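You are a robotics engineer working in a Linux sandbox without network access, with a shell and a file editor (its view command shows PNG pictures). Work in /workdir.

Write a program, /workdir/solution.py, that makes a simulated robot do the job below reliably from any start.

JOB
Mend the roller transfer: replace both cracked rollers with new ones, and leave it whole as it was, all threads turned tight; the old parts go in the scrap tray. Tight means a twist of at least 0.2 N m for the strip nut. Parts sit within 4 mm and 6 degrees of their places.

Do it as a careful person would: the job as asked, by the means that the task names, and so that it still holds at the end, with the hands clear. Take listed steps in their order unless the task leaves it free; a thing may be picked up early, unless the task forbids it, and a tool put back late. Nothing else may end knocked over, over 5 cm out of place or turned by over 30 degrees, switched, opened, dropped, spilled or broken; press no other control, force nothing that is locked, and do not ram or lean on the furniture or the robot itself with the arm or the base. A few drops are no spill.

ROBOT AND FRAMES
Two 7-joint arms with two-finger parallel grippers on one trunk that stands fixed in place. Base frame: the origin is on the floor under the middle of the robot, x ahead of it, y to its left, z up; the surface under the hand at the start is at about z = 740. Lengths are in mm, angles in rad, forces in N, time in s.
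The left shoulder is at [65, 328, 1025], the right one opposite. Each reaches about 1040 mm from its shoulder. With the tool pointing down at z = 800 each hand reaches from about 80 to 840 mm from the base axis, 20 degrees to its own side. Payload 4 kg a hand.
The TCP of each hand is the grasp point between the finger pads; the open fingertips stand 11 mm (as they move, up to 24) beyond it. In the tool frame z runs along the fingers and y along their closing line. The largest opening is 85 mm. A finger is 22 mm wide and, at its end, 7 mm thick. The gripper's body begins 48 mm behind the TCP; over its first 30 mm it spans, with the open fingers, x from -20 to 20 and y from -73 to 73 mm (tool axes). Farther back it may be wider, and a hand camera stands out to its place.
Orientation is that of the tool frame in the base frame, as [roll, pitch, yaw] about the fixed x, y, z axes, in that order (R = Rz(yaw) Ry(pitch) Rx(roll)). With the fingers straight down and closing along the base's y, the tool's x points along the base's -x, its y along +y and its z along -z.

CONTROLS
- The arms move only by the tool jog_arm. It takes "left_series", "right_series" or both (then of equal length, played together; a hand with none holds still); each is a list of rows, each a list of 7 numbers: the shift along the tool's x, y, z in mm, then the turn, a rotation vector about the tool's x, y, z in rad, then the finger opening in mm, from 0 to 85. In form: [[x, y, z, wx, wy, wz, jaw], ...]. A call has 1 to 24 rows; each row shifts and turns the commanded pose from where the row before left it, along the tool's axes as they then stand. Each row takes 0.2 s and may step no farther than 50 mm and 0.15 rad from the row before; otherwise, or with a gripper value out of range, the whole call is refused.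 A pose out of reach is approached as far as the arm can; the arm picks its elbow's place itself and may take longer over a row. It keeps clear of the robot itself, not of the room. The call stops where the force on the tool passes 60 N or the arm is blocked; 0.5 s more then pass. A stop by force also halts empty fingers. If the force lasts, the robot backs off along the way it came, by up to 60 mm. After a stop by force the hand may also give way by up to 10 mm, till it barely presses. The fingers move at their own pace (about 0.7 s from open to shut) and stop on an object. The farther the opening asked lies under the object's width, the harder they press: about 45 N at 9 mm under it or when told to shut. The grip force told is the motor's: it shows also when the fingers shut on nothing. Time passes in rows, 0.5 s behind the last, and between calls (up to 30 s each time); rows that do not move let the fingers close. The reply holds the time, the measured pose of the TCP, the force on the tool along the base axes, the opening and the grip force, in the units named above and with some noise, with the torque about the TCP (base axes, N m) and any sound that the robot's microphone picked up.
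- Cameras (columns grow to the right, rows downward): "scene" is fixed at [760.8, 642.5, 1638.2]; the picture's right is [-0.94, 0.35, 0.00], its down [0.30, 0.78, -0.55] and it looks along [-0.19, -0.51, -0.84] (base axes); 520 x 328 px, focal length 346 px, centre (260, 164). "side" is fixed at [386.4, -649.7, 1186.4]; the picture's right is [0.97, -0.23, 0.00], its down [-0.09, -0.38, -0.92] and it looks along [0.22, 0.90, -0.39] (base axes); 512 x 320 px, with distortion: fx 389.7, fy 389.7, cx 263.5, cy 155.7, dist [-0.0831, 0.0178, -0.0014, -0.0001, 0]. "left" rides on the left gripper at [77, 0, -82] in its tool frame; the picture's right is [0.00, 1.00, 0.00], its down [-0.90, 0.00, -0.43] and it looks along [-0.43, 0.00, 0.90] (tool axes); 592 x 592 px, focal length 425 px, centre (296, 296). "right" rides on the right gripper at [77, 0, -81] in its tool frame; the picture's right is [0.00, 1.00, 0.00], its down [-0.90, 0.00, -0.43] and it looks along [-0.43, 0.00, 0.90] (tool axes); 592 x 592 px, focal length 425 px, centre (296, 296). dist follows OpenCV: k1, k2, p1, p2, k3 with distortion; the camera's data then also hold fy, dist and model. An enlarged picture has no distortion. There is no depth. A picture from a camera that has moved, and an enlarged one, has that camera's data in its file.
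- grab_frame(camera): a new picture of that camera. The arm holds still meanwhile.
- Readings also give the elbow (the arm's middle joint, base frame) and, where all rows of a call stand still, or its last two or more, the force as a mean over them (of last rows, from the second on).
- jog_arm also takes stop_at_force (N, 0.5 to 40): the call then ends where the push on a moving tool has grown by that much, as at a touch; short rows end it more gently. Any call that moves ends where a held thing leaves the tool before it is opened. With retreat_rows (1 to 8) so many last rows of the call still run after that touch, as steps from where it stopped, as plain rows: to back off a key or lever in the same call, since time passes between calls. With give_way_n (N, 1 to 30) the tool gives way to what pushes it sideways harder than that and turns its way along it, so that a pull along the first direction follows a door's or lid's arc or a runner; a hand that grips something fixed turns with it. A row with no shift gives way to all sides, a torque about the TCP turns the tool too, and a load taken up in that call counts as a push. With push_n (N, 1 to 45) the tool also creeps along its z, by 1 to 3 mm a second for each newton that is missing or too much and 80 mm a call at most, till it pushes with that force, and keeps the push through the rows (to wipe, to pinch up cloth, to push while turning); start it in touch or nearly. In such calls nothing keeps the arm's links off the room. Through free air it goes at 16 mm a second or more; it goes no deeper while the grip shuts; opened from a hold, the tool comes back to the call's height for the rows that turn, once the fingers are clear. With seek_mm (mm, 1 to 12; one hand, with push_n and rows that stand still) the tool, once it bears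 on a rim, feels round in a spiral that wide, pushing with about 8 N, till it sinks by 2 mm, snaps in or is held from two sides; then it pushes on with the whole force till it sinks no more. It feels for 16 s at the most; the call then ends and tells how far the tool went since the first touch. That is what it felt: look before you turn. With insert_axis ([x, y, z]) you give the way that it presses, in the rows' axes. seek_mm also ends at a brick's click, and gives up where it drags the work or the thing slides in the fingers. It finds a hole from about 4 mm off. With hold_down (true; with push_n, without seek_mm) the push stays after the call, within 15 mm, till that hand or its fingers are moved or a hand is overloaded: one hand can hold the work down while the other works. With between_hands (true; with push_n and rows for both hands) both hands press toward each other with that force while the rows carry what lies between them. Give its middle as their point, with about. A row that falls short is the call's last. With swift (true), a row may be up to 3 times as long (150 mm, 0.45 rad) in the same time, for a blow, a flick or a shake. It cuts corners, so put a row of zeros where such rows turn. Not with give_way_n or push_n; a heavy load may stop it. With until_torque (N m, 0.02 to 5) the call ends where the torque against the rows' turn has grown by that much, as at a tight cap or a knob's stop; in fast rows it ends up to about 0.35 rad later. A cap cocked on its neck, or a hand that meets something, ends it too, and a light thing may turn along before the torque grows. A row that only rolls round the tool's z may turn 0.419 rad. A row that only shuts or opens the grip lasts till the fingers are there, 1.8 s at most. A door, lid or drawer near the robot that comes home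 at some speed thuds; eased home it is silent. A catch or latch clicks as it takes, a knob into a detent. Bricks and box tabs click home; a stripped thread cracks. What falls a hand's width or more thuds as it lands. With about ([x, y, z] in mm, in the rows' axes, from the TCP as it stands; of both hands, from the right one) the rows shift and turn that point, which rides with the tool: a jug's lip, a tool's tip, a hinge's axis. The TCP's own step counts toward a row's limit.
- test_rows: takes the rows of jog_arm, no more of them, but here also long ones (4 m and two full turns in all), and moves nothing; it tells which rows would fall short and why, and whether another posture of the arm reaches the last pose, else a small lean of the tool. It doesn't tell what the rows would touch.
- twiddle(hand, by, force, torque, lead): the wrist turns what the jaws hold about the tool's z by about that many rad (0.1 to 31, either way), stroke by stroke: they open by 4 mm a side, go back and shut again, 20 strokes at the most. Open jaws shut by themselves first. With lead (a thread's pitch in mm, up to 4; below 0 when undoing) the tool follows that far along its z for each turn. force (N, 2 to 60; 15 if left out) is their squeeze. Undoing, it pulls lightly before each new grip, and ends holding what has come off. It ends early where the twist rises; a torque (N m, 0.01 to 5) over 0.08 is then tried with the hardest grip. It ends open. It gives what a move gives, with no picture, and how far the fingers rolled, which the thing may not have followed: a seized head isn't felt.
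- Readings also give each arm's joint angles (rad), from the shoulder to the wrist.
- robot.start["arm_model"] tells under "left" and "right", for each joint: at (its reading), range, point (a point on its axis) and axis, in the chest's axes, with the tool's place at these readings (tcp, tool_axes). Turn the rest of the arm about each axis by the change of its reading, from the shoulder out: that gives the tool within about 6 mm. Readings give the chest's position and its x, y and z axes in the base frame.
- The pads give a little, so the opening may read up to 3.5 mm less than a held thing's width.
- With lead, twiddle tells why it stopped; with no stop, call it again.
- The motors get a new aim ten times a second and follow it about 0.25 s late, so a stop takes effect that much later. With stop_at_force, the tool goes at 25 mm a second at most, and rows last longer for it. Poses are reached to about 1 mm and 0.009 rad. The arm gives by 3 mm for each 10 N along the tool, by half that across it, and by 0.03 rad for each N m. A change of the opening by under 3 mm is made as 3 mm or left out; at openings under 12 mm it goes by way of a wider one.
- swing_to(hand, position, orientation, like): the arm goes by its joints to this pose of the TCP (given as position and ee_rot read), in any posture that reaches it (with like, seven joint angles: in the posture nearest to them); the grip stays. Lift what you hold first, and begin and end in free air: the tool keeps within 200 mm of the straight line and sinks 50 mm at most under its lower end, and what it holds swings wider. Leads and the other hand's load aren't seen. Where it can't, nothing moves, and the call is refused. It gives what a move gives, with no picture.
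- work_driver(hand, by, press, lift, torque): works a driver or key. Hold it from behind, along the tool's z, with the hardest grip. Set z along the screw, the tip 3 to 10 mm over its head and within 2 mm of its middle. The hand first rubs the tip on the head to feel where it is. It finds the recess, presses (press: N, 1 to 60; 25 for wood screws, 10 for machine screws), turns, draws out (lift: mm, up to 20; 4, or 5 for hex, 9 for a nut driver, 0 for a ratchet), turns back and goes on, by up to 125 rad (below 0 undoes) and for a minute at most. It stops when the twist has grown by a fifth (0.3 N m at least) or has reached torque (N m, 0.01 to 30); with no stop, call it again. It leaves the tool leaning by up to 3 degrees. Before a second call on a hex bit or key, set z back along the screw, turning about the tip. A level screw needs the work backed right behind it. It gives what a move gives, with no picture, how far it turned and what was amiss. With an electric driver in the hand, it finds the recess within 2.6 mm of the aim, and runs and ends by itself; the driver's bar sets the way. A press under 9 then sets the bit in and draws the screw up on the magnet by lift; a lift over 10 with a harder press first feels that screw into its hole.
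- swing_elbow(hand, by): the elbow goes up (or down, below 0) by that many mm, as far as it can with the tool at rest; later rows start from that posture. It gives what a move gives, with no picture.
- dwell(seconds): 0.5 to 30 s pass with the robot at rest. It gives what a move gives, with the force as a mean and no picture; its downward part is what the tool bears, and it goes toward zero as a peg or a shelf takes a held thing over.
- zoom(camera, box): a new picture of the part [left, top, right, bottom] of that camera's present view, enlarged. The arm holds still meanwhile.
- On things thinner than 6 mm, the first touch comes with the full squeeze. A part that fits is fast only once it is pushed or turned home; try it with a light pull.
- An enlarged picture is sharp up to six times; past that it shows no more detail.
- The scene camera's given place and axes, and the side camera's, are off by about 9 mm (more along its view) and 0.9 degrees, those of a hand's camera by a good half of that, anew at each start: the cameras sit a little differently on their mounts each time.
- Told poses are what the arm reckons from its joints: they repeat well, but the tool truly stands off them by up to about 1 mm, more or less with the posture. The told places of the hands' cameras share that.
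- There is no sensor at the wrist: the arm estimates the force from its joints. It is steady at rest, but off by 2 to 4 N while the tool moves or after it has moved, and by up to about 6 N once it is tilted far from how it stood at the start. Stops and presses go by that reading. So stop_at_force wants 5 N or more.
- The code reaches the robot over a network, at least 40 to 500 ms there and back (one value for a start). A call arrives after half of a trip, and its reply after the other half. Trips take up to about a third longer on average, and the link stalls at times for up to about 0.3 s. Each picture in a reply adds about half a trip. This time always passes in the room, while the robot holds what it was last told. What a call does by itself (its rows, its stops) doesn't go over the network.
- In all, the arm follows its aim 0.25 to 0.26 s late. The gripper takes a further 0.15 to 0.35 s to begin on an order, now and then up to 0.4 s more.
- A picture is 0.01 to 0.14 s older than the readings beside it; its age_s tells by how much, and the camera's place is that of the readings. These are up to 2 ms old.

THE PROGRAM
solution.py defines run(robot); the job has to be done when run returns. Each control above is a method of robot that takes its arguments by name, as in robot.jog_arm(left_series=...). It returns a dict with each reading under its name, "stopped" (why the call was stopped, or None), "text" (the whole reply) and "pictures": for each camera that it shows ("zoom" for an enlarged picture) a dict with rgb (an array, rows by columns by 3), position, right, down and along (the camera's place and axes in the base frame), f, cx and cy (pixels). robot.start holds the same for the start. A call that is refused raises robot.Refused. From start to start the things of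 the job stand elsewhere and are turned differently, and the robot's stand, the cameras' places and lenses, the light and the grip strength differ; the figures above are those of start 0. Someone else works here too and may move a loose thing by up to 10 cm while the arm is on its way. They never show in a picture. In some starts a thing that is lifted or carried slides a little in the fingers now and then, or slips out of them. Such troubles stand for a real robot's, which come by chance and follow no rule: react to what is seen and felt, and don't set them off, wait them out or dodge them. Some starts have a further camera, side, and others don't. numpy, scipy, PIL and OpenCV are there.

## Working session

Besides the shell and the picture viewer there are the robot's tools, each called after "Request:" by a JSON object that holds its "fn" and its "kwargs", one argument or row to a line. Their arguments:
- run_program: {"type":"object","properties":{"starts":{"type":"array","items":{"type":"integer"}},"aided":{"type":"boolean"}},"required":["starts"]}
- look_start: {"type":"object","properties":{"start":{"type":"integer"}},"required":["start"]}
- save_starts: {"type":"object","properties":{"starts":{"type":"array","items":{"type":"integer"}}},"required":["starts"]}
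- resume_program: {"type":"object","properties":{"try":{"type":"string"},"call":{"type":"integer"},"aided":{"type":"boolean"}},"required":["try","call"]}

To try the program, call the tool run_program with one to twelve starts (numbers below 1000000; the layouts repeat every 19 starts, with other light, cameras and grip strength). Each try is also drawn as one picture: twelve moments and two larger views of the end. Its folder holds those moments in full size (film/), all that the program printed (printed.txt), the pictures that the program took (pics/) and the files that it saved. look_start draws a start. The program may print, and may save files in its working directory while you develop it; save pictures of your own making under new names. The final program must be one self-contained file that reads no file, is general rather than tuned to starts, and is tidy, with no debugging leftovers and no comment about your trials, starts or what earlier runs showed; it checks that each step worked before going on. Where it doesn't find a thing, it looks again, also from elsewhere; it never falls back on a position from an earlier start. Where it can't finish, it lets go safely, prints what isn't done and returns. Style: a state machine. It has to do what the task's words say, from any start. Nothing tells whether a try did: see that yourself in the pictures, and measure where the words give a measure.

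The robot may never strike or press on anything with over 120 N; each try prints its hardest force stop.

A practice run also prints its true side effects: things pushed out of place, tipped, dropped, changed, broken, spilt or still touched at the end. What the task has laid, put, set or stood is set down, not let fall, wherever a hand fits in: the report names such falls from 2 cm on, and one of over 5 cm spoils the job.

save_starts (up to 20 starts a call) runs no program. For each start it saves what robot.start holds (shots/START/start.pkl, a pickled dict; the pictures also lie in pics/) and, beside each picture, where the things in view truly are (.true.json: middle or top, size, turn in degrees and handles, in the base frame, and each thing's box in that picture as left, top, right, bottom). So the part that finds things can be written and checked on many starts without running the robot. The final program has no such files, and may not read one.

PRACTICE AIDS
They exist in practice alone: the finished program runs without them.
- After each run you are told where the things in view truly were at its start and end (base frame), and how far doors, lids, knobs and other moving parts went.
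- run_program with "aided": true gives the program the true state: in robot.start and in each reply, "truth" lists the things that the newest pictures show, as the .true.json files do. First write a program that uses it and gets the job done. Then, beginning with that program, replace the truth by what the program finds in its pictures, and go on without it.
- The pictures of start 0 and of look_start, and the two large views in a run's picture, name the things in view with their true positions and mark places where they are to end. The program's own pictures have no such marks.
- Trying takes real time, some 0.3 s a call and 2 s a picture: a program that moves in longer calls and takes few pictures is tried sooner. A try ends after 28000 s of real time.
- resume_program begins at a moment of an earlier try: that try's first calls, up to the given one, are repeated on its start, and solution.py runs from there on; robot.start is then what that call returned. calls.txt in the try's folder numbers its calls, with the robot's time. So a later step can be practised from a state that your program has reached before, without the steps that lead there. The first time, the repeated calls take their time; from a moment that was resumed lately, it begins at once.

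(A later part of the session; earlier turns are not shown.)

```bash
cd /workdir && cat src/e_arm.py src/c_fit.py
```

```text
# ---------------------------------------------------------------- an arm

class Arm:
    """One arm with its camera. The readings are shared by both arms."""

    def __init__(self, robot, side, readings):
        self.robot, self.side, self.readings = robot, side, readings
        base = robot.start['arm_model'][side]['point'][0]
        self.shoulder = np.array(robot.start['chest position']) + [base[0], base[1], 0]
        self.aim, self.jaw = self.pose, OPEN
        self.at_home = False
        self.part, self.hold = None, None   # what it holds, and that part's pose in the tool's axes
        self.transfer = None                # the transfer's pose as this arm measures it
        self.mount, self.gain = CAMERA_MOUNT, np.ones(3, np.float32)
        self.camera_offset = told_camera(robot.start['pictures'][side]).p - self.pose.at(CAMERA_MOUNT.p)

    # --- readings

    def read(self, name):
        return self.readings[f'{self.side}_{name}']

    @property
    def pose(self):
        return Pose(self.read('position'), Rotation.from_euler('xyz', self.read('ee_rot')).as_matrix())

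    def grips(self, kind):
        return 0.45 * kind.width < self.read('width') < kind.width + 5

    # --- reach

    def heading(self, point):
        return float(np.arctan2(point[1] - self.shoulder[1], point[0] - self.shoulder[0]))

    def to_wrist(self, tool):
        return tool.at([0, 0, -WRIST_LENGTH]) - self.shoulder

    def reaches(self, tool):
        """Whether the arm gets there with its elbow up and its wrist bent downward."""
        way = self.to_wrist(tool)
        span = np.linalg.norm(way)
        if not LEAST_SPAN < span < MOST_SPAN:
            return False
        across = unit(np.cross(UP, way))
        droop = np.arccos((span ** 2 + FOREARM ** 2 - UPPER_ARM ** 2) / (2 * span * FOREARM))
        forearm, fingers = rot(across * droop) @ unit(way), tool.R[:, 2]
        return np.cross(forearm, fingers) @ across > 0.05 and -0.37 < forearm @ fingers < 0.97

    def can_turn_to(self, tool):
        return abs(wrap(tool_yaw(tool.R) - self.heading(tool.p))) < 2.7

    def within_reach(self, tool):
        """The pose, shifted toward or away from the shoulder as far as it takes to reach it."""
        way = self.to_wrist(tool) * [1, 1, 0]
        poses = [tool.moved(t * (500 * unit(way) - way)) for t in np.linspace(0, 1, 60)]
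        return next(filter(self.reaches, poses), poses[-1])

    @property
    def cramped(self):
        """Whether the arm has drifted into a posture that leaves its joints little room."""
        joints = self.read('joint angles')
        return abs(joints[2]) > 1.5 or abs(joints[4]) > 2 or joints[5] < 0

    def facing(self, pose):
        """Of the two ways round to take a long part, the one with the camera away from the shoulder."""
        return pose if np.cos(pose.yaw - self.heading(pose.p)) >= 0 else pose.turned(np.pi)

    def lean_for(self, kind, poses):
        """A lean with which the hand holds a part at all these poses; None if there is none."""
        best = 0.3 if kind is STRIP else 0.   # it shows the camera the hole of a held strip
        for lean in sorted(np.arange(0, 0.66, 0.05), key=lambda lean: abs(lean - best)):
            if all(self.reaches(pose @ grasp(kind, lean)) for pose in poses):
                return float(lean)
        return None

    # --- motion

    def call(self, control, **arguments):
        reply = getattr(self.robot, control)(**arguments)
        self.readings.update(reply)
        return reply

    def swing_home(self):
        """Goes aside, into the posture that leaves the wrist most room to turn."""
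        outward = 0.4 * np.sign(self.shoulder[1])
        home = Pose(self.shoulder + rot(UP * outward) @ [320, 0, 20], tool_axes(outward, 0))
        if not self.at_home:
            self.call('swing_to', hand=self.side, position=home.p.tolist(), like=HOME_JOINTS,
                      orientation=Rotation.from_matrix(home.R).as_euler('xyz').tolist())
            self.aim, self.at_home = self.pose, True

    def play(self, steps, **options):
        """Runs steps of (pose, opening); tells whether they were stopped."""
        self.at_home = False
        for first in range(0, len(steps), 24):
            rows = []
            for pose, self.jaw in steps[first:first + 24]:
                twist = self.aim.twist_to(pose)
                twist = np.r_[twist[:3].round(1), twist[3:].round(3)]
                rows.append([*twist.tolist(), float(self.jaw)])
                self.aim = self.aim.nudged(twist)
            stopped = self.call('jog_arm', **{f'{self.side}_series': rows}, **options)['stopped']
            if stopped:
                self.aim = self.pose
            if self.part and not self.grips(self.part.kind):
                part = self.forget()
                raise Trouble(f'the {part} has slipped out of the fingers')
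            if stopped:
                return True
        return False

    def line(self, start, goal, step=45., turn=0.14):
        """Poses along a straight line; the wrist turns the way round that keeps it in its range."""
        yaws = [self.heading(end.p) + wrap(tool_yaw(end.R) - self.heading(end.p)) for end in (start, goal)]
        tilts = [rot(-UP * yaw) @ end.R for yaw, end in zip(yaws, (start, goal))]
        tilting = rotvec(tilts[1] @ tilts[0].T)
        count = int(max(np.linalg.norm(goal.p - start.p) / step,
                        np.hypot(yaws[1] - yaws[0], np.linalg.norm(tilting)) / turn)) + 1
        return [Pose(start.p + t * (goal.p - start.p),
                     rot(UP * (yaws[0] + t * (yaws[1] - yaws[0]))) @ rot(t * tilting) @ tilts[0])
                for t in np.arange(1, count + 1) / count]

    def move(self, *goals, jaw=None, step=45.):
        """Goes through free air, with a pause at each corner."""
        poses = []
        for goal in goals:
            poses += poses[-1:] + self.line(poses[-1] if poses else self.aim, goal, step)
        stopped = self.play([(pose, self.jaw if jaw is None else jaw) for pose in poses])
        if stopped or np.linalg.norm(self.pose.p - self.aim.p) > 8:
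            self.aim = self.pose
            raise Trouble(f'the {self.side} hand did not get where it was sent')

    def travel(self, goal, clear, jaw=None):
        """Goes to a pose, crossing with the TCP no lower than clear."""
        corners = [end.at_height(clear) for end in (self.aim, goal) if end.p[2] < clear - 1]
        self.move(*corners, goal, jaw=jaw, step=30. if self.part else 45.)

    def settle(self, goal):
        """Closes in on a pose more finely than one move does."""
        self.move(goal)
        for _ in range(4):
            miss = self.pose.twist_to(goal)
            if np.linalg.norm(miss[:2]) < 0.3 and np.linalg.norm(miss[3:]) < 0.004:
                break
            self.move(self.aim.nudged(0.7 * miss))
        self.aim = self.pose

    def feel(self, rise, force=7.):
        """Goes straight down (or up) slowly; tells whether it met something."""
        goal = self.aim.raised(rise)
        for _ in range(3):
            before = self.pose.p[2]
            steps = [(pose, self.jaw) for pose in self.line(self.aim, goal, 3.)]
            if not self.play(steps, stop_at_force=force):
                return False
            if abs(self.pose.p[2] - before) < 1 or abs(self.pose.p[2] - goal.p[2]) < 6:
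                break
        return True

    def spin(self, start, about, angle, step):
        """Poses that follow a nut on its thread."""
        count = int(abs(angle) / step) + 1
        return [start.turned(angle * t, about).raised(THREAD_LEAD * angle * t / (2 * np.pi))
                for t in np.arange(1, count + 1) / count]

    # --- the grip

    def set_jaw(self, opening):
        self.play([(self.aim, opening)])

    def note_hold(self, part, hold):
        self.part, self.hold, part.state = part, hold, 'held'

    def forget(self):
        """Notes where the held part is as the hand parts with it."""
        part, self.part = self.part, None
        pose = self.pose @ self.hold
        part.pose, part.state = level(pose.p, pose.yaw), 'lost'
        return part

    def tool_for(self, pose):
        """The tool's pose that puts the held part at this one."""
        return pose @ self.hold.inverse()

    # --- pictures

    def view_of(self, picture):
        tool = told_camera(picture).moved(-self.camera_offset) @ CAMERA_MOUNT.inverse()
        return View(picture, tool, self.mount, self.read('width'), self.gain)

    def look(self):
        return self.view_of(self.robot.grab_frame(camera=self.side)['pictures'][self.side])

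    def zoom(self, view, point, radius):
        """An enlarged picture of what lies round a point of the present view."""
        size = view.rgb.shape[0]
        half = int(np.clip(radius * view.f / view.camera.local(point)[2], size / 12, size / 3))
        u, v = np.clip(view.project(point), half, size - half).astype(int).tolist()
        reply = self.robot.zoom(camera=self.side, box=[u - half, v - half, u + half, v + half])
        return self.view_of(reply['pictures']['zoom'])

    def viewpoint(self, point, distance, yaw, lean):
        """A pose that shows a point over the fingers, a little above the picture's middle."""
        axes = tool_axes(yaw, lean)
        return self.within_reach(Pose(point - axes @ self.mount.at(distance * unit(np.array([0, -0.15, 1]))), axes))

    def measure_hold(self):
        """Sees how the held part sits in the fingers; tells whether it could."""
        kind, view = self.part.kind, self.look()
        expected = view.tool @ self.hold
        shifts = [(x, 0, z, 0, pitch, 0) for pitch in (0, 0.15, -0.15) for x in (0, 4, -4, 9, -9) for z in (0, -4)]
        guesses = [expected.nudged(shift) for shift in shifts]
        if kind is NUT:
            guesses = [pose.turned(yaw) for pose in guesses for yaw in (0, 0.26)]
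        sigma = [5, 0.7, 3, 1e-4, 0.1, 0.2 if kind is NUT else 0.01]
        found = best_fit([view], guesses, kind.model, kind.colour, sigma, good=0.85)
        if found.support < 0.5:
            return False
        if kind in (NUT, STRIP):
            view = self.zoom(view, found.pose.at([0 if kind is NUT else 14, 0, 3]), 24)
            sigma = [2, 0.7, 2, 1e-4, 0.05, 0.1] if kind is NUT else [2, 0.7, 2, 1e-4, 1e-3, 1e-3]
            closer = fit([view], found.pose, kind.model, kind.colour, sigma, (10, 6, 3, 2, 2))
            found = closer if closer.support > 0.5 else found
        if kind is NUT:
            found = Fit(found.pose.nudged([0, 0, 0, 0, 0, -expected.twist_to(found.pose)[5]]), found.support)
        self.hold = view.tool.inverse() @ found.pose
        return True


# ---------------------------------------------------------------- models and their fit
# A model gives, for an eye in the thing's own axes, the edges that show from there:
# an array of (point, direction along the edge, direction out of the thing).

def straight(start, end, outward, count):
    start, end = np.array(start, float), np.array(end, float)
    points = start + (np.arange(count)[:, None] + 0.5) / count * (end - start)
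    return np.stack(np.broadcast_arrays(points, unit(end - start), np.array(outward, float)), 1)


def circle(centre, radius, count, flats=None):
    """A ring about z, round or with flats; a radius below zero makes it a hole's."""
    angles = (np.arange(count) + 0.5) * 2 * np.pi / count
    aside = wrap(angles, 2 * np.pi / flats) if flats else np.zeros(count)
    outward = np.stack([np.cos(angles - aside), np.sin(angles - aside), np.zeros(count)], 1)
    along = np.cross(UP, outward)
    return np.stack([centre + radius * (outward + np.tan(aside)[:, None] * along), along, outward], 1)


def rectangle(length, width, z, corner, counts):
    return np.concatenate(
        [straight([corner - length, s * width, z], [length - corner, s * width, z], [0, s, 0], counts[0]) for s in (1, -1)]
        + [straight([s * length, corner - width, z], [s * length, width - corner, z], [s, 0, 0], counts[1]) for s in (1, -1)])


def placed(pose, edges):
    edges = edges @ pose.R.T
    edges[:, 0] += pose.p
    return edges


def cylinder(eye, radius, low, high, counts, ends=True, flats=None):
    """The outline of a cylinder about z and the rims of its side; with ends, all round the nearer end."""
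    edges = []
    if np.hypot(*eye[:2]) > 1.2 * radius:
        spread = np.arccos(radius / np.hypot(*eye[:2]))
        for angle in np.arctan2(eye[1], eye[0]) + np.array([-spread, spread]):
            outward = np.array([np.cos(angle), np.sin(angle), 0])
            edges.append(straight(radius * outward + UP * low, radius * outward + UP * high, outward, counts[0]))
    for z, sign in ((low, -1), (high, 1)):
        rim = circle(UP * z, radius, counts[1], flats)
        facing = (unit(eye - rim[:, 0]) * rim[:, 2]).sum(1) > 0.1
        rim[facing, 2] = UP * sign
        edges.append(rim if ends and sign * (eye[2] - z) > 0 else rim[facing])
    return np.concatenate(edges)


def strip_model(eye):
    return np.concatenate([rectangle(145, 7, 6, 2, (72, 6)), circle([0, 0, 6], -3.3, 20)]
                          + [circle([x, 0, 6], -3.3, 12) for x in (-133, 133)])


def tipped_strip_model(eye):
    return rectangle(145, 6, 7, 2, (48, 8))


def transfer_model(eye):
    strip = strip_model(eye)
    strip = strip[abs(strip[:, 0, 0]) > 22]
    return np.concatenate([placed(level([x, 0, STRIP_Z], np.pi / 2), strip) for x in (-STRIP_X, STRIP_X)])


def roller_model(eye):
    lying = Pose([0, 0, 0], rot([0, np.pi / 2, 0]))
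    return placed(lying, cylinder(lying.local(eye), 13, -59.5, 59.5, (24, 36), ends=False))


def nut_model(eye):
    edges = [cylinder(eye, 12.63, -2.5, 7.5, (1, 48), flats=12)]
    if abs(eye[2]) > 0.3 * np.linalg.norm(eye):
        edges.append(circle(UP * 7.5 * np.sign(eye[2]), -3.2, 20))
    if eye[2] < 0.3 * np.linalg.norm(eye):
        edges.append(cylinder(eye, 7, -7.5, -2.5, (2, 24)))
    return np.concatenate(edges)


def tray_model(eye):
    return rectangle(100, 70, TRAY_RIM, 18, (24, 16))


Fit = namedtuple('Fit', 'pose support')


def twist_rows(pose, points, slopes):
    return np.hstack([slopes @ pose.R, np.cross(points - pose.p, slopes) @ pose.R])


def compare(view, pose, model, contrast, span):
    """How far a model's edges lie from the picture's, how that changes as they move, and their weights."""
    edges = placed(pose, model(pose.local(view.camera.p)))
    edges = edges[view.sees(edges[:, 0])]
    if not len(edges):
        return np.zeros((0, 3)), np.zeros((0, 3)), np.zeros(0), np.zeros(0)
    points = edges[:, 0]
    found, normal, strength = view.find_edges(contrast, points, edges[:, 1], edges[:, 2], span)

    def misses(shift):
        return ((view.project(points + shift) - found) * normal).sum(1) / view.detail

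    slopes = np.stack([misses(0.05 * axis) - misses(-0.05 * axis) for axis in np.eye(3)], 1) / 0.1
    return points, slopes, misses(0.), np.clip(strength / 4 - 1, 0, 1)


def robust_step(rows, misses, weights, strayed, sigma, span):
    """The change that best removes the misses, heeding outliers little and staying near the guess."""
    sigma = np.array(sigma, float)
    step = np.zeros(len(sigma))
    for scale in span / np.array([1, 2, 3, 4, 4]):
        weighted = rows.T * (4 * weights / (1 + ((misses + rows @ step) / scale) ** 2) ** 2)
        step = -np.linalg.solve(weighted @ rows + np.diag(sigma ** -2), weighted @ misses + strayed / sigma ** 2)
    return step


def fit(views, guess, model, contrast, sigma, spans=(16, 10, 6, 3, 2, 2)):
    """Moves a model onto its edges; the support is the share of them that were found."""
    pose, support = guess, 0.
    for span in spans:
        points, slopes, misses, weights = map(np.concatenate, zip(
            *[compare(view, pose, model, contrast, span) for view in views]))
        if len(points) < 20:
            return Fit(guess, 0.)
        rows = twist_rows(pose, points, slopes)
        step = robust_step(rows, misses, weights, guess.twist_to(pose), sigma, span)
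        pose = pose.nudged(step)
        support = float(np.mean(weights * (abs(misses + rows @ step) < 1.2)))
    return Fit(pose, support)


def best_fit(views, guesses, model, contrast, sigma, good=0.93):
    """The fit with the most support, from several guesses; a good one ends the search."""
    best = Fit(guesses[0], 0.)
    for guess in guesses:
        best = max(best, fit(views, guess, model, contrast, sigma), key=lambda found: found.support)
        if best.support >= good:
            break
    return best


def fit_mount(views, transfer, mount):
    """Finds a camera's place on its hand together with the transfer's, from views of the transfer."""
    sigma = [10, 10, 10, 1e-4, 1e-4, 0.03, 4, 4, 8, 0.01, 0.01, 0.01]
    guess, support = transfer, 0.
    for span in (16, 12, 8, 4, 3, 2, 2):
        blocks = []
        for view in views:
            view.camera = view.tool @ mount
            points, slopes, misses, weights = compare(view, transfer, transfer_model, 'green', span)
            rows = np.hstack([twist_rows(transfer, points, slopes), -twist_rows(view.camera, points, slopes)])
            blocks.append((rows, misses, weights))
        rows, misses, weights = map(np.concatenate, zip(*blocks))
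        strayed = np.r_[guess.twist_to(transfer), CAMERA_MOUNT.twist_to(mount)]
        step = robust_step(rows, misses, weights, strayed, sigma, span)
        transfer, mount = transfer.nudged(step[:6]), mount.nudged(step[6:])
        support = float(np.mean(weights * (abs(misses + rows @ step) < 1.2)))
    return Fit(level(transfer.p, transfer.yaw), support), mount
```

```bash
cd /workdir && cat dev/debug.py dev/chaos.py dev/ids.py dev/off.py /tmp/plan.py build.sh
```

```text
# ================= DEBUG LAYER (development only)
import pickle, time, traceback, os
np.set_printoptions(precision=2, suppress=True, linewidth=200)
import builtins
def print(*a):
    t = ' '.join(str(x) for x in a)
    with open('log.txt', 'a') as f: f.write(t + '\n')
    if not t.startswith((' ', 'STATE')): builtins.print(t)
DBG = dict(n=0, calls=0, truth=None, tag='')
def _tw(p): return np.r_[p.p, np.degrees(rotvec(p.R))]
class Tap:
    def __init__(s, robot): s._r = robot; s.start = robot.start; s.Refused = robot.Refused
    def __getattr__(s, name):
        f = getattr(s._r, name)
        def g(**k):
            DBG['calls'] += 1
            try: r = f(**k)
            except s.Refused as e: print('   REFUSED', name, e); raise
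            if r.get('truth') is not None and name in ('grab_frame', 'zoom'): DBG['truth'] = r['truth']
            if 'time' in r: DBG['t'] = r['time']
            if name in ('jog_arm', 'swing_to'):
                h = k.get('hand') or ('left' if 'left_series' in k else 'right')
                base = ('time', 'left_', 'right_', 'chest', 'left j', 'right j')
                x = [l for l in r['text'].split('\n') if l and not l.startswith(base)]
                opts = {a: b for a, b in k.items() if not a.endswith('series') and a not in ('position', 'orientation', 'like', 'hand')}
                print(f"      #{DBG['calls']} t{r['time']:.0f} {h[0]} {name[:5]} n{len(k.get(h+'_series', []))} {opts or ''} p{r[h+'_position']} F{r[h+'_ft_force']} M{r[h+'_moment']} w{r[h+'_width']}/{r[h+'_finger_force']}", 'q', ' '.join('%.1f' % a for a in r[h+'_joint angles']), str(x)[:150] if x else '')
            return r
        return g
def _wrap(cls, name, after=None, before=None):
    f = getattr(cls, name)
    def g(s, *a, **k):
        if before: before(s, *a, **k)
        r = f(s, *a, **k)
        if after: after(s, r, *a, **k)
        return r
    g.__name__ = name
    setattr(cls, name, g)
TRUE_NAME = {'nut': 'strip nut', 'strip': 'guide strip'}
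def _true(kind, p):
    c = [t for t in DBG['truth'] or [] if t['name'] == TRUE_NAME.get(kind, kind) and 'centre' in t]
    if not c: return ''
    t = min(c, key=lambda t: np.linalg.norm(np.array(t['centre']) - p))
    return f"err {p - t['centre']} yaw {t['yaw']} tilt {t['tilt']}"
def _saved(arm, view, picture):
    DBG['n'] += 1; n = 'v%03d' % DBG['n']
    pickle.dump(dict(picture={k: v for k, v in picture.items() if k != 'rgb'}, png=cv2.imencode('.png', picture['rgb'][..., ::-1])[1].tobytes(), tool=(view.tool.p, view.tool.R), mount=(arm.mount.p, arm.mount.R), width=view.width, gain=arm.gain, truth=DBG['truth'], tag=DBG['tag'], side=arm.side,
                     hold=arm.part and (arm.hold.p, arm.hold.R), transfer=arm.transfer and (arm.transfer.p, arm.transfer.R)), open(n + '.pkl', 'wb'))
    print(f"    {n} #{DBG['calls']} {arm.side[0]} {DBG['tag']} f{view.f:.0f} at {view.tool.p}")
_wrap(Arm, 'view_of', _saved)
_wrap(Arm, 'measure_hold', lambda s, r: print('    HOLD', s.part, r, s.hold.p, 'pitch %.2f yaw %.2f' % (np.degrees(np.arcsin((s.pose @ s.hold).R[2, 0])), np.degrees(np.arcsin(s.hold.R[1, 0]))), _true(s.part.kind.name, (s.pose @ s.hold).p)), lambda s: DBG.update(tag='hold ' + s.part.kind.name))
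_wrap(Arm, 'settle', lambda s, r, goal: print('    SETTLED', s.pose.twist_to(goal) * [1, 1, 1, 57.3, 57.3, 57.3]))
_wrap(Job, 'calibrate_camera', lambda s, r, arm: print('    CAL', arm.side, _tw(arm.transfer), CAMERA_MOUNT.twist_to(arm.mount) * [1, 1, 1, 57.3, 57.3, 57.3], arm.gain), lambda s, arm: DBG.update(tag='cal'))
_wrap(Job, 'look_closely', lambda s, r, part, *a, **k: print('    SEEN', part, r and r.p, r and 'tilt %.0f' % np.degrees(np.arccos(min(r.R[2, 2], 1))), r and _true(part.kind.name, r.p)), lambda s, part, *a, **k: DBG.update(tag='close ' + part.kind.name))
_wrap(Job, 'overview', None, lambda s, *a, **k: DBG.update(tag='overview'))
_wrap(Job, 'locate_tray', lambda s, r, *a: print('    TRAY', r, _tw(s.tray), _true('scrap tray', s.tray.p + UP * 20)))
_wrap(Job, 'lower', lambda s, r, arm, pose: print('    LOWERED', arm.part, round(r, 1)))
_wrap(Job, 'note_seat', lambda s, r, arm, tool: print('    SEAT', arm.part, (tool @ arm.hold).p - arm.transfer.at(arm.part.seat.p)))
_wrap(Job, 'screw_on', None, lambda s: print('    STROKES', s.plan_strokes(s.arm, s.seat_of(s.arm, s.part))))
_wrap(Job, 'free_place', lambda s, r, arm: print('    PLACE', s.transfer.local(r.p), 'yaw %.0f' % np.degrees(r.yaw), 'tool z', arm.tool_for(r).R[:, 2]))
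_wrap(Job, 'tighten', lambda s, r, arm, *a: print('    TIGHT', r, arm.read('moment')[2], arm.read('width')))
_wrap(Job, 'take', None, lambda s, arm, grip, short=0: print('    GRIP', arm.side, 'at', grip.tool.local(s.part.pose.p), 'yaw %.0f' % np.degrees(tool_yaw(grip.tool.R)), 'z', grip.tool.R[:, 2], grip.opening, 'short %.1f' % short))
_fit0 = best_fit
def best_fit(*a, **k):
    r = _fit0(*a, **k); print('      fit', len(a[0]), a[2].__name__, r.pose.p, 'up', r.pose.R[:, 2], 'yaw %.0f' % np.degrees(r.pose.yaw), round(r.support, 2)); return r
class Enough(Exception): pass
def _state(name):
    def before(s):
        DBG['job'] = s
        if DBG.get('t', 0) > DBG.get('cap', 1e9) and name == 'choose_step': raise Enough
        if name != 'choose_step': print(f"STATE {name} {s.part or ''} #{DBG['calls']} t{DBG.get('t', 0):.0f} wall {time.time() - DBG['t0']:.0f}")
    _wrap(Job, name, None, before)
for _n in [n for n in 'go_home choose_step back_off find_the_transfer calibrate find_the_tray look_for_part inspect take_off_nut take_out uncover fetch lay_right drag_clear park scrap insert grip_nut screw_on check_nut finish'.split() if hasattr(Job, n)]: _state(_n)
def run(robot):
    DBG['t0'] = time.time()
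    try: Job(DBG.get('wrap', lambda r: r)(Tap(robot))).run()
    except Enough: print('time cap', [(str(p), p.state) for p in DBG['job'].parts if p.state not in ('seated',)])
    except Exception: print(traceback.format_exc())


# ================= CHAOS LAYER (development only): lets held parts fall
class Chaos:
    def __init__(s, robot):
        s._r = robot; s.start = robot.start; s.Refused = robot.Refused
        seed = int(abs(sum(robot.start['right_position'])) * 10) + CHAOS_SEED
        s.rng = np.random.default_rng(seed); s.left = None; s.was = None; s.drops = Counter()
        s.chance, DBG['cap'] = chaos_plan(s.rng, robot.start)
        print('chaos', s.chance, DBG['cap'])
    def __getattr__(s, name): return getattr(s._r, name)
    def jog_arm(s, **k):
        job = DBG['job']; part = job.arm and job.arm.part
        if part and job.arm.hold is not s.was and s.left is None:
            p, most = s.chance.get(part.kind.name, (0, 0))
            s.left = s.rng.uniform(15, 330) if s.rng.random() < p and s.drops[part] < most else 1e9
        if not part: s.left = None; return s._r.jog_arm(**k)
        key = job.arm.side + '_series'; rows = k[key]
        for i, row in enumerate(rows):
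            s.left -= np.linalg.norm(row[:3])
            if s.left < 0:
                w = job.arm.read('width') + 7
                rows = [list(r) for r in rows[:i + 2]]
                for r in rows[max(i - 1, 0):]: r[6] = w
                s._r.jog_arm(**{**k, key: rows + [[0] * 6 + [w]] * 2})
                s._r.jog_arm(**{key: [[0, 0, -20, 0, 0, 0, w]]})
                r = dict(s._r.jog_arm(**{key: [[0] * 6 + [0]]}))
                r['stopped'] = 'chaos'; s.drops[part] += 1; s.left = None
                print('chaos drops', part, 'at', job.transfer.local(r[job.arm.side + '_position']).round())
                return r
        return s._r.jog_arm(**k)
DBG['wrap'] = Chaos

IDS = {0: [419, 347, 1074, 448, -104, 1056], 1: [444, 121, 1046, 478, -260, 1068], 2: [408, 212, 1088, 434, -151, 1054], 3: [506, 197, 1029, 438, -140, 1062], 4: [527, 245, 1021, 439, -137, 1084], 5: [434, 153, 1053, 419, -191, 1092], 6: [433, 155, 1067, 402, -223, 1111], 7: [513, 407, 1013, 448, -104, 1078], 8: [452, 302, 1035, 529, -124, 1030], 9: [472, 413, 1009, 455, -62, 1092], 10: [492, 232, 1061, 519, -160, 1041], 11: [454, 298, 1060, 439, -139, 1096], 12: [419, 189, 1096, 465, -283, 1078], 13: [469, 275, 1021, 506, -200, 1046], 14: [437, 143, 1069, 423, -182, 1090], 15: [462, 285, 1054, 446, -113, 1098], 16: [406, 216, 1096, 438, -142, 1078], 17: [440, 132, 1085, 494, -226, 1013], 18: [433, 156, 1102, 429, -167, 1107]}
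def start_id(start):
    k = np.r_[start['left_position'], start['right_position']]; return min(IDS, key=lambda s: np.linalg.norm(k - IDS[s]))
# offline helpers
import pickle, glob, sys, time, os
for f in ('a_base','b_view','c_fit','d_parts','e_arm','f_job'): exec(open(f'/workdir/src/{f}.py').read())
np.set_printoptions(precision=2, suppress=True, linewidth=200)
def load(run,n):
    d=pickle.load(open(f'/workdir/runs/{run}/v{n:03d}.pkl' if isinstance(n,int) else n,'rb'))
    p=dict(d['picture']); p['rgb']=cv2.imdecode(np.frombuffer(d['png'],np.uint8),1)[...,::-1]
    v=View(p,Pose(*d['tool']),Pose(*d['mount']),d['width'],d['gain']); v.d=d; v.raw=p['rgb']; v.name=f'{run} {n if isinstance(n,int) else n[-8:-4]}'
    v.transfer=d['transfer'] and Pose(*d['transfer']); return v
def views(pattern,tag):
    for f in sorted(glob.glob(f'/workdir/runs/{pattern}/v*.pkl')):
        if pickle.load(open(f,'rb'))['tag'].startswith(tag): yield load(f.split('/')[-2],f)
def true(v,name,near):
    c=[t for t in v.d['truth'] or [] if t['name']==name and 'centre' in t]
    return min(c,key=lambda t:np.linalg.norm(np.array(t['centre'])-near)) if c else None
def draw(v,items=(),size=480):
    scale=size/v.rgb.shape[0]
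    im=(255*(v.rgb.clip(0,255)/255)**.75).astype(np.uint8)[...,::-1]; im=cv2.resize(im,(size,size),interpolation=cv2.INTER_CUBIC)
    for pose,model in items:
        e=placed(pose,model(pose.local(v.camera.p)))[:,0]
        for u,s in zip(v.project(e),v.sees(e)):
            if abs(u).max()<5000: cv2.circle(im,tuple(int(round(c)) for c in (u*scale-.5)*16),16,(0,0,255) if s else (255,0,0),-1,cv2.LINE_AA,4)
    return label(im,v.name+' '+v.d['tag'])
def sheet(ims,cols,name='/workdir/v/t.png'):
    ims=list(ims)
    while len(ims)%cols: ims.append(np.zeros_like(ims[0]))
    cv2.imwrite(name,np.vstack([np.hstack(ims[i:i+cols]) for i in range(0,len(ims),cols)]))
def label(im,t,y=16):
    im=im.copy(); cv2.putText(im,t,(4,y),0,0.5,(0,255,255),1); return im
def tw(p): return np.r_[p.p,np.degrees(rotvec(p.R))]
if __name__=='__main__' and len(sys.argv)>3 and sys.argv[0].endswith('off.py'):
    sheet([draw(load(a.split(':')[0],int(n)),size=int(sys.argv[2])) for a in sys.argv[3:] for n in a.split(':')[1].split(',')],int(sys.argv[1]))
CHAOS_SEED = 1
def chaos_plan(rng, start):
    s = start_id(start)
    if s in (3, 4, 8, 10, 14): return {'nut': (0.85, 3)}, 1300
    if s in (13, 15, 16): return {'strip': (0.8, 3)}, 1300
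    if s in (17, 18): return {'white roller': (0.8, 2), 'cracked roller': (0.8, 2)}, 1300
    return {}, 1400
#!/bin/bash
# build.sh [debug [extra.py]]
cd /workdir
cat src/a_base.py src/b_view.py src/c_fit.py src/d_parts.py src/e_arm.py src/f_job.py > /tmp/sol.py
if [ "$1" = debug ]; then cat dev/debug.py >> /tmp/sol.py; fi
if [ -n "$2" ]; then cat "$2" >> /tmp/sol.py; fi
python3 -m py_compile /tmp/sol.py && cp /tmp/sol.py solution.py && wc -l solution.py
python3 -m pyflakes solution.py 2>/dev/null
```

```bash
cd /workdir && for s in 3 8; do echo == $s; grep -v '^      #' runs/013_start$s/log.txt | grep -v '^      fit\|^    v[0-9]\|SETTLED' | cut -c1-170 | head -90; done
```

```text
== 3
chaos {'nut': (0.85, 3)} 1300
STATE go_home  #0 t0 wall 0
STATE find_the_transfer  #2 t16 wall 17
STATE calibrate  #7 t29 wall 44
    CAL right [669.98   0.32 739.74   0.     0.    -0.17] [ 3.36 -1.22 13.05 -0.32 -0.23  0.62] [0.87 0.87 0.9 ]
STATE calibrate  #21 t48 wall 80
    CAL left [669.13   0.7  741.23   0.     0.     0.14] [ -3.49   5.29 -12.69  -0.19   0.66  -1.19] [0.94 0.95 0.99]
STATE find_the_tray  #37 t72 wall 115
    TRAY 0 [639.14 337.21 741.06   0.     0.   -10.99] err [-0.86  0.21  1.06] yaw -101.0 tilt 0
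STATE look_for_part white roller (x +0, y +66) #39 t75 wall 122
    SEEN white roller (x +0, y +66) [ 700.27 -316.    765.72] tilt 0 err [ 0.27 -0.    0.72] yaw -90.0 tilt 11
STATE look_for_part white roller (x +0, y -66) #46 t89 wall 141
    SEEN white roller (x +0, y -66) [ 700.33 -263.1   765.33] tilt 0 err [0.33 0.9  0.33] yaw -90.0 tilt 11
STATE take_off_nut nut (x -69, y +0) #52 t99 wall 156
    HOLD nut (x -69, y +0) True [ 0.74 -0.   20.37] pitch -0.53 yaw -0.00 err [-1.39 -1.53  2.02] yaw 172.0 tilt 1
    SEAT nut (x -69, y +0) [ 0.35 -1.15  7.79]
STATE park nut (x -69, y +0) #80 t218 wall 364
    PLACE [-126.    46.     7.5] yaw 0 tool z [ 0.01  0.   -1.  ]
    LOWERED nut (x -69, y +0) 0.8
STATE take_off_nut nut (x +69, y +0) #84 t229 wall 382
    HOLD nut (x +69, y +0) True [ 1.08  0.13 21.87] pitch -0.59 yaw -0.02 err [-0.76 -1.4   1.7 ] yaw -3.0 tilt 1
    SEAT nut (x +69, y +0) [ 0.17 -1.71  7.46]
STATE park nut (x +69, y +0) #142 t402 wall 655
    PLACE [-126.   -46.     7.5] yaw 0 tool z [ 0.26  0.02 -0.97]
chaos drops nut (x +69, y +0) at [-25. -22. 128.]
park: the nut (x +69, y +0) has slipped out of the fingers
STATE back_off nut (x +69, y +0) #145 t408 wall 660
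STATE look_for_part nut (x +69, y +0) #145 t408 wall 660
    SEEN nut (x +69, y +0) [649.13  -1.45 787.67] tilt 13 err [-0.87 -0.45  1.67] yaw -22.0 tilt 14
STATE lay_right nut (x +69, y +0) #153 t412 wall 670
    GRIP left at [-0.89  0.   22.34] yaw -81 z [ 0.09 -0.56 -0.83] 38.0 short 0.6
chaos drops nut (x +69, y +0) at [-24.  21. 111.]
lay_right: the nut (x +69, y +0) has slipped out of the fingers
STATE back_off nut (x +69, y +0) #161 t428 wall 690
STATE look_for_part nut (x +69, y +0) #163 t431 wall 692
    SEEN nut (x +69, y +0) [651.63  -1.17 788.71] tilt 36 err [-1.37 -0.17  1.71] yaw -31.0 tilt 36
STATE lay_right nut (x +69, y +0) #169 t436 wall 701
    GRIP right at [-1.48 -0.   22.02] yaw 52 z [ 0.  0. -1.] 38.0 short 4.5
lay_right: the nut (x +69, y +0) has slipped out of the fingers
STATE back_off nut (x +69, y +0) #177 t453 wall 719
STATE look_for_part nut (x +69, y +0) #179 t458 wall 724
    SEEN nut (x +69, y +0) [655.02  -0.64 787.81] tilt 13 err [0.02 0.36 1.81] yaw -64.0 tilt 12
STATE lay_right nut (x +69, y +0) #185 t461 wall 734
    GRIP right at [-0.55 -0.   22.44] yaw 75 z [ 0.  0. -1.] 38.0 short 4.4
STATE park nut (x +69, y +0) #192 t477 wall 754
    PLACE [-124.   -44.     7.5] yaw 0 tool z [ 0.2   0.   -0.98]
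chaos drops nut (x +69, y +0) at [-96. -32. 145.]
park: the nut (x +69, y +0) has slipped out of the fingers
STATE back_off nut (x +69, y +0) #195 t482 wall 760
STATE look_for_part nut (x +69, y +0) #195 t482 wall 760
    SEEN nut (x +69, y +0) None None None
    SEEN nut (x +69, y +0) None None None
    SEEN nut (x +69, y +0) None None None
    SEEN nut (x +69, y +0) None None None
    SEEN nut (x +69, y +0) None None None
    SEEN nut (x +69, y +0) None None None
STATE take_out strip (x -69, y +0) #235 t538 wall 835
    GRIP left at [ 0.   -0.   23.22] yaw -90 z [ 0.   -0.3  -0.96] 28.0 short 0.0
    HOLD strip (x -69, y +0) True [ 1.76  0.04 23.55] pitch 0.83 yaw -0.14 err [-0.15 -1.15  2.52] yaw -90.0 tilt 0
    SEAT strip (x -69, y +0) [ 0.6  -1.08  0.19]
STATE park strip (x -69, y +0) #243 t553 wall 855
    PLACE [-210.   -0.    6.] yaw -90 tool z [-0.   -0.28 -0.96]
    LOWERED strip (x -69, y +0) 0.1
STATE take_out strip (x +69, y +0) #247 t562 wall 867
    GRIP left at [-0.   -0.   24.87] yaw -90 z [ 0.   -0.43 -0.9 ] 28.0 short 0.0
    HOLD strip (x +69, y +0) True [ 2.99  0.06 24.61] pitch -0.09 yaw -0.08 err [-0.23 -0.94  2.5 ] yaw -90.0 tilt 0
    SEAT strip (x +69, y +0) [ 0.52 -1.51  1.36]
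STATE park strip (x +69, y +0) #255 t576 wall 885
    PLACE [-170.    0.    6.] yaw -90 tool z [ 0.   -0.43 -0.9 ]
    LOWERED strip (x +69, y +0) 0.9
STATE take_out cracked roller (x +0, y +66) #259 t587 wall 897
    TRAY 0 [639.8  338.04 740.96   0.     0.   -11.  ] err [-0.2   1.04  0.96] yaw -101.0 tilt 0
    GRIP left at [ 0.  0. 18.] yaw 0 z [ 0.  0. -1.] 37.0 short 0.0
STATE scrap cracked roller (x +0, y +66) #265 t601 wall 915
    LOWERED cracked roller (x +0, y +66) 0.4
STATE look_for_part cracked roller (x +0, y +66) #271 t612 wall 931
    TRAY 1 [639.84 337.94 741.4    0.     0.   -10.95] err [-0.16  0.94  1.4 ] yaw -101.0 tilt 0
STATE take_out cracked roller (x +0, y -66) #273 t614 wall 936
    TRAY 1 [639.76 337.95 741.07   0.     0.   -10.98] err [-0.24  0.95  1.07] yaw -101.0 tilt 0
    GRIP left at [-0.    0.   17.97] yaw 0 z [ 0.1  0.  -1. ] 37.0 short 0.0
STATE scrap cracked roller (x +0, y -66) #279 t629 wall 952
    LOWERED cracked roller (x +0, y -66) -0.2
STATE look_for_part cracked roller (x +0, y -66) #285 t641 wall 969
    TRAY 2 [640.03 337.67 741.21   0.     0.   -10.91] err [0.03 0.67 1.21] yaw -101.0 tilt 0
STATE uncover nut (x +69, y +0) #287 t643 wall 974
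STATE take_out white roller (x +0, y -22) #287 t643 wall 974
    GRIP right at [-0.73 -0.38 16.51] yaw -0 z [ 0.  0. -1.] 37.0 short 0.0
STATE park white roller (x +0, y -22) #294 t660 wall 992
    PLACE [-252.    0.   13.] yaw 90 tool z [ 0.  0. -1.]
    LOWERED white roller (x +0, y -22) -1.4
== 8
chaos {'nut': (0.85, 3)} 1300
STATE go_home  #0 t0 wall 0
STATE find_the_transfer  #2 t16 wall 17
STATE calibrate  #6 t24 wall 36
    CAL left [570.14  49.72 740.3    0.     0.     0.13] [ 3.26  0.63 -1.38 -0.42  0.38  0.08] [1.09 1.06 1.12]
STATE calibrate  #20 t46 wall 75
    CAL right [570.21  49.98 739.53   0.     0.    -0.39] [-3.58 -1.97  2.26 -0.83 -0.02  0.46] [0.86 0.84 0.85]
STATE find_the_tray  #36 t70 wall 111
    TRAY 0 [477.71 299.36 739.8    0.     0.    11.37] err [-0.29 -0.64 -0.2 ] yaw -79.0 tilt 0
STATE look_for_part white roller (x +0, y +66) #42 t81 wall 131
    SEEN white roller (x +0, y +66) [ 600.48 -266.27  764.88] tilt 0 err [ 0.48 -0.27 -0.12] yaw -90.0 tilt 11
STATE look_for_part white roller (x +0, y -66) #49 t94 wall 151
    SEEN white roller (x +0, y -66) [ 600.15 -213.32  764.58] tilt 0 err [ 0.15  0.68 -0.42] yaw -90.0 tilt 11
STATE take_off_nut nut (x -69, y +0) #55 t105 wall 169
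    HOLD nut (x -69, y +0) True [ 0.97  0.15 20.01] pitch -0.40 yaw 0.00 err [-0.08 -0.39  0.89] yaw 170.0 tilt 0
    SEAT nut (x -69, y +0) [0.02 0.49 6.39]
STATE park nut (x -69, y +0) #83 t219 wall 371
    PLACE [-126.    44.     7.5] yaw -0 tool z [ 0.  0. -1.]
    LOWERED nut (x -69, y +0) 1.3
STATE take_off_nut nut (x +69, y +0) #88 t231 wall 391
    HOLD nut (x +69, y +0) True [-0.34  0.12 19.6 ] pitch 0.01 yaw 0.00 err [-0.19  0.51  0.7 ] yaw 177.0 tilt 0
    SEAT nut (x +69, y +0) [-0.03  0.13  6.2 ]
STATE park nut (x +69, y +0) #116 t350 wall 587
    PLACE [-124.   -46.     7.5] yaw -0 tool z [-0.  0. -1.]
chaos drops nut (x +69, y +0) at [-125.  -45.   71.]
park: the nut (x +69, y +0) has slipped out of the fingers
STATE back_off nut (x +69, y +0) #119 t358 wall 597
STATE look_for_part nut (x +69, y +0) #121 t364 wall 601
    SEEN nut (x +69, y +0) [440.95   6.16 747.61] tilt 1 err [-0.05 -0.84  0.61] yaw 65.0 tilt 0
STATE take_out strip (x -69, y +0) #127 t367 wall 611
    GRIP left at [-1.06 -0.07 23.69] yaw -90 z [ 0.   -0.3  -0.96] 28.0 short 0.0
    HOLD strip (x -69, y +0) True [ 0.06  0.12 23.04] pitch 0.26 yaw 0.05 err [-0.03  0.03  1.2 ] yaw -90.0 tilt 0
    SEAT strip (x -69, y +0) [-0.22  0.46  0.01]
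STATE park strip (x -69, y +0) #135 t380 wall 628
    PLACE [-210.   -2.    6.] yaw -90 tool z [-0.   -0.29 -0.96]
    LOWERED strip (x -69, y +0) 1.2
STATE take_out strip (x +69, y +0) #139 t390 wall 640
    GRIP left at [ 0.13 -0.06 24.05] yaw -90 z [ 0.   -0.3  -0.96] 28.0 short 0.0
    HOLD strip (x +69, y +0) True [ 1.43  0.13 23.01] pitch 0.24 yaw 0.11 err [-0.17 -0.11  2.05] yaw -90.0 tilt 0
    SEAT strip (x +69, y +0) [-0.35 -0.29  0.76]
STATE park strip (x +69, y +0) #147 t405 wall 660
    PLACE [-170.   -2.    6.] yaw -90 tool z [-0.   -0.29 -0.96]
    LOWERED strip (x +69, y +0) 1.7
STATE take_out cracked roller (x +0, y +66) #151 t415 wall 672
    TRAY 0 [477.77 299.16 740.01   0.     0.    11.39] err [-0.23 -0.84  0.01] yaw -79.0 tilt 0
    GRIP left at [ 0.66 -0.25 18.76] yaw 0 z [ 0.  0. -1.] 37.0 short 0.0
STATE scrap cracked roller (x +0, y +66) #157 t430 wall 689
    LOWERED cracked roller (x +0, y +66) 0.5
STATE look_for_part cracked roller (x +0, y +66) #163 t441 wall 704
    TRAY 1 [477.74 299.27 739.87   0.     0.    11.37] err [-0.26 -0.73 -0.13] yaw -79.0 tilt 0
STATE take_out cracked roller (x +0, y -66) #165 t444 wall 710
    TRAY 1 [477.67 299.2  739.99   0.     0.    11.38] err [-0.33 -0.8  -0.01] yaw -79.0 tilt 0
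    GRIP left at [-0.53 -0.25 18.76] yaw 0 z [ 0.  0. -1.] 37.0 short 0.0
STATE scrap cracked roller (x +0, y -66) #171 t459 wall 727
    LOWERED cracked roller (x +0, y -66) -0.1
STATE look_for_part cracked roller (x +0, y -66) #177 t471 wall 743
    TRAY 2 [477.5  299.22 740.06   0.     0.    11.38] err [-0.5  -0.78  0.06] yaw -79.0 tilt 0
STATE fetch white roller (x +0, y +66) #179 t473 wall 747
    SEEN white roller (x +0, y +66) [ 600.21 -266.31  764.82] tilt 0 err [ 0.21 -0.31 -0.18] yaw -90.0 tilt 11
    GRIP right at [ 0.  0. 18.] yaw -0 z [ 0.  0. -1.] 37.0 short 0.0
STATE insert white roller (x +0, y +66) #188 t491 wall 770
    HOLD white roller (x +0, y +66) True [ 1.84 -0.19 16.6 ] pitch 0.46 yaw 0.27 err [1.19 1.21 0.8 ] yaw -90.0 tilt 11
    LOWERED white roller (x +0, y +66) 0.9
STATE look_for_part white roller (x +0, y +66) #198 t506 wall 791
    SEEN white roller (x +0, y +66) [570.24 116.19 777.8 ] tilt 0 err [0.24 0.19 0.8 ] yaw -90.0 tilt 11
STATE fetch white roller (x +0, y -66) #202 t511 wall 800
    SEEN white roller (x +0, y -66) [ 600.38 -213.22  764.76] tilt 0 err [ 0.38  0.78 -0.24] yaw -90.0 tilt 11
    GRIP right at [ 0.  0. 18.] yaw -0 z [ 0.  0. -1.] 37.0 short 0.0
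STATE insert white roller (x +0, y -66) #210 t525 wall 818
    HOLD white roller (x +0, y -66) True [ 0.09 -0.21 17.84] pitch 0.16 yaw 0.30 err [1.33 0.2  0.66] yaw -90.0 tilt 11
    LOWERED white roller (x +0, y -66) 0.9
STATE look_for_part white roller (x +0, y -66) #216 t535 wall 832
    SEEN white roller (x +0, y -66) [569.6  -15.66 776.92] tilt 0 err [ 0.6   0.34 -0.08] yaw -90.0 tilt 11
STATE fetch strip (x +69, y +0) #220 t540 wall 840
    SEEN strip (x +69, y +0) [399.52  49.82 746.03] tilt 0 err [-0.48 -0.18  0.03] yaw -90.0 tilt 0
    GRIP left at [ 0.   -0.   23.22] yaw -90 z [-0.   -0.3  -0.96] 28.0 short 0.0
STATE insert strip (x +69, y +0) #230 t559 wall 864
    HOLD strip (x +69, y +0) True [-1.56  0.23 30.24] pitch -0.15 yaw 0.49 err [ 0.4  -0.6   1.56] yaw -91.0 tilt 1
    LOWERED strip (x +69, y +0) 1.2
STATE look_for_part strip (x +69, y +0) #241 t574 wall 885
    SEEN strip (x +69, y +0) [638.99  49.65 791.67] tilt 0 err [-0.01 -0.35 -0.33] yaw -90.0 tilt 0
STATE fetch strip (x -69, y +0) #245 t577 wall 891
    SEEN strip (x -69, y +0) [360.07  49.14 745.61] tilt 0 err [ 0.07  0.14 -0.39] yaw -90.0 tilt 0
    GRIP left at [ 0.   -0.   23.22] yaw -90 z [-0.   -0.3  -0.96] 28.0 short 0.0
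STATE insert strip (x -69, y +0) #253 t590 wall 908
    HOLD strip (x -69, y +0) True [-0.52  0.13 23.  ] pitch 0.92 yaw -0.02 err [0.42 0.55 0.29] yaw -89.0 tilt 1
    LOWERED strip (x -69, y +0) -0.2
STATE look_for_part strip (x -69, y +0) #264 t604 wall 929
    SEEN strip (x -69, y +0) [501.68  49.49 792.41] tilt 0 err [0.68 0.49 0.41] yaw -90.0 tilt 0
STATE fetch nut (x +69, y +0) #268 t608 wall 935
```

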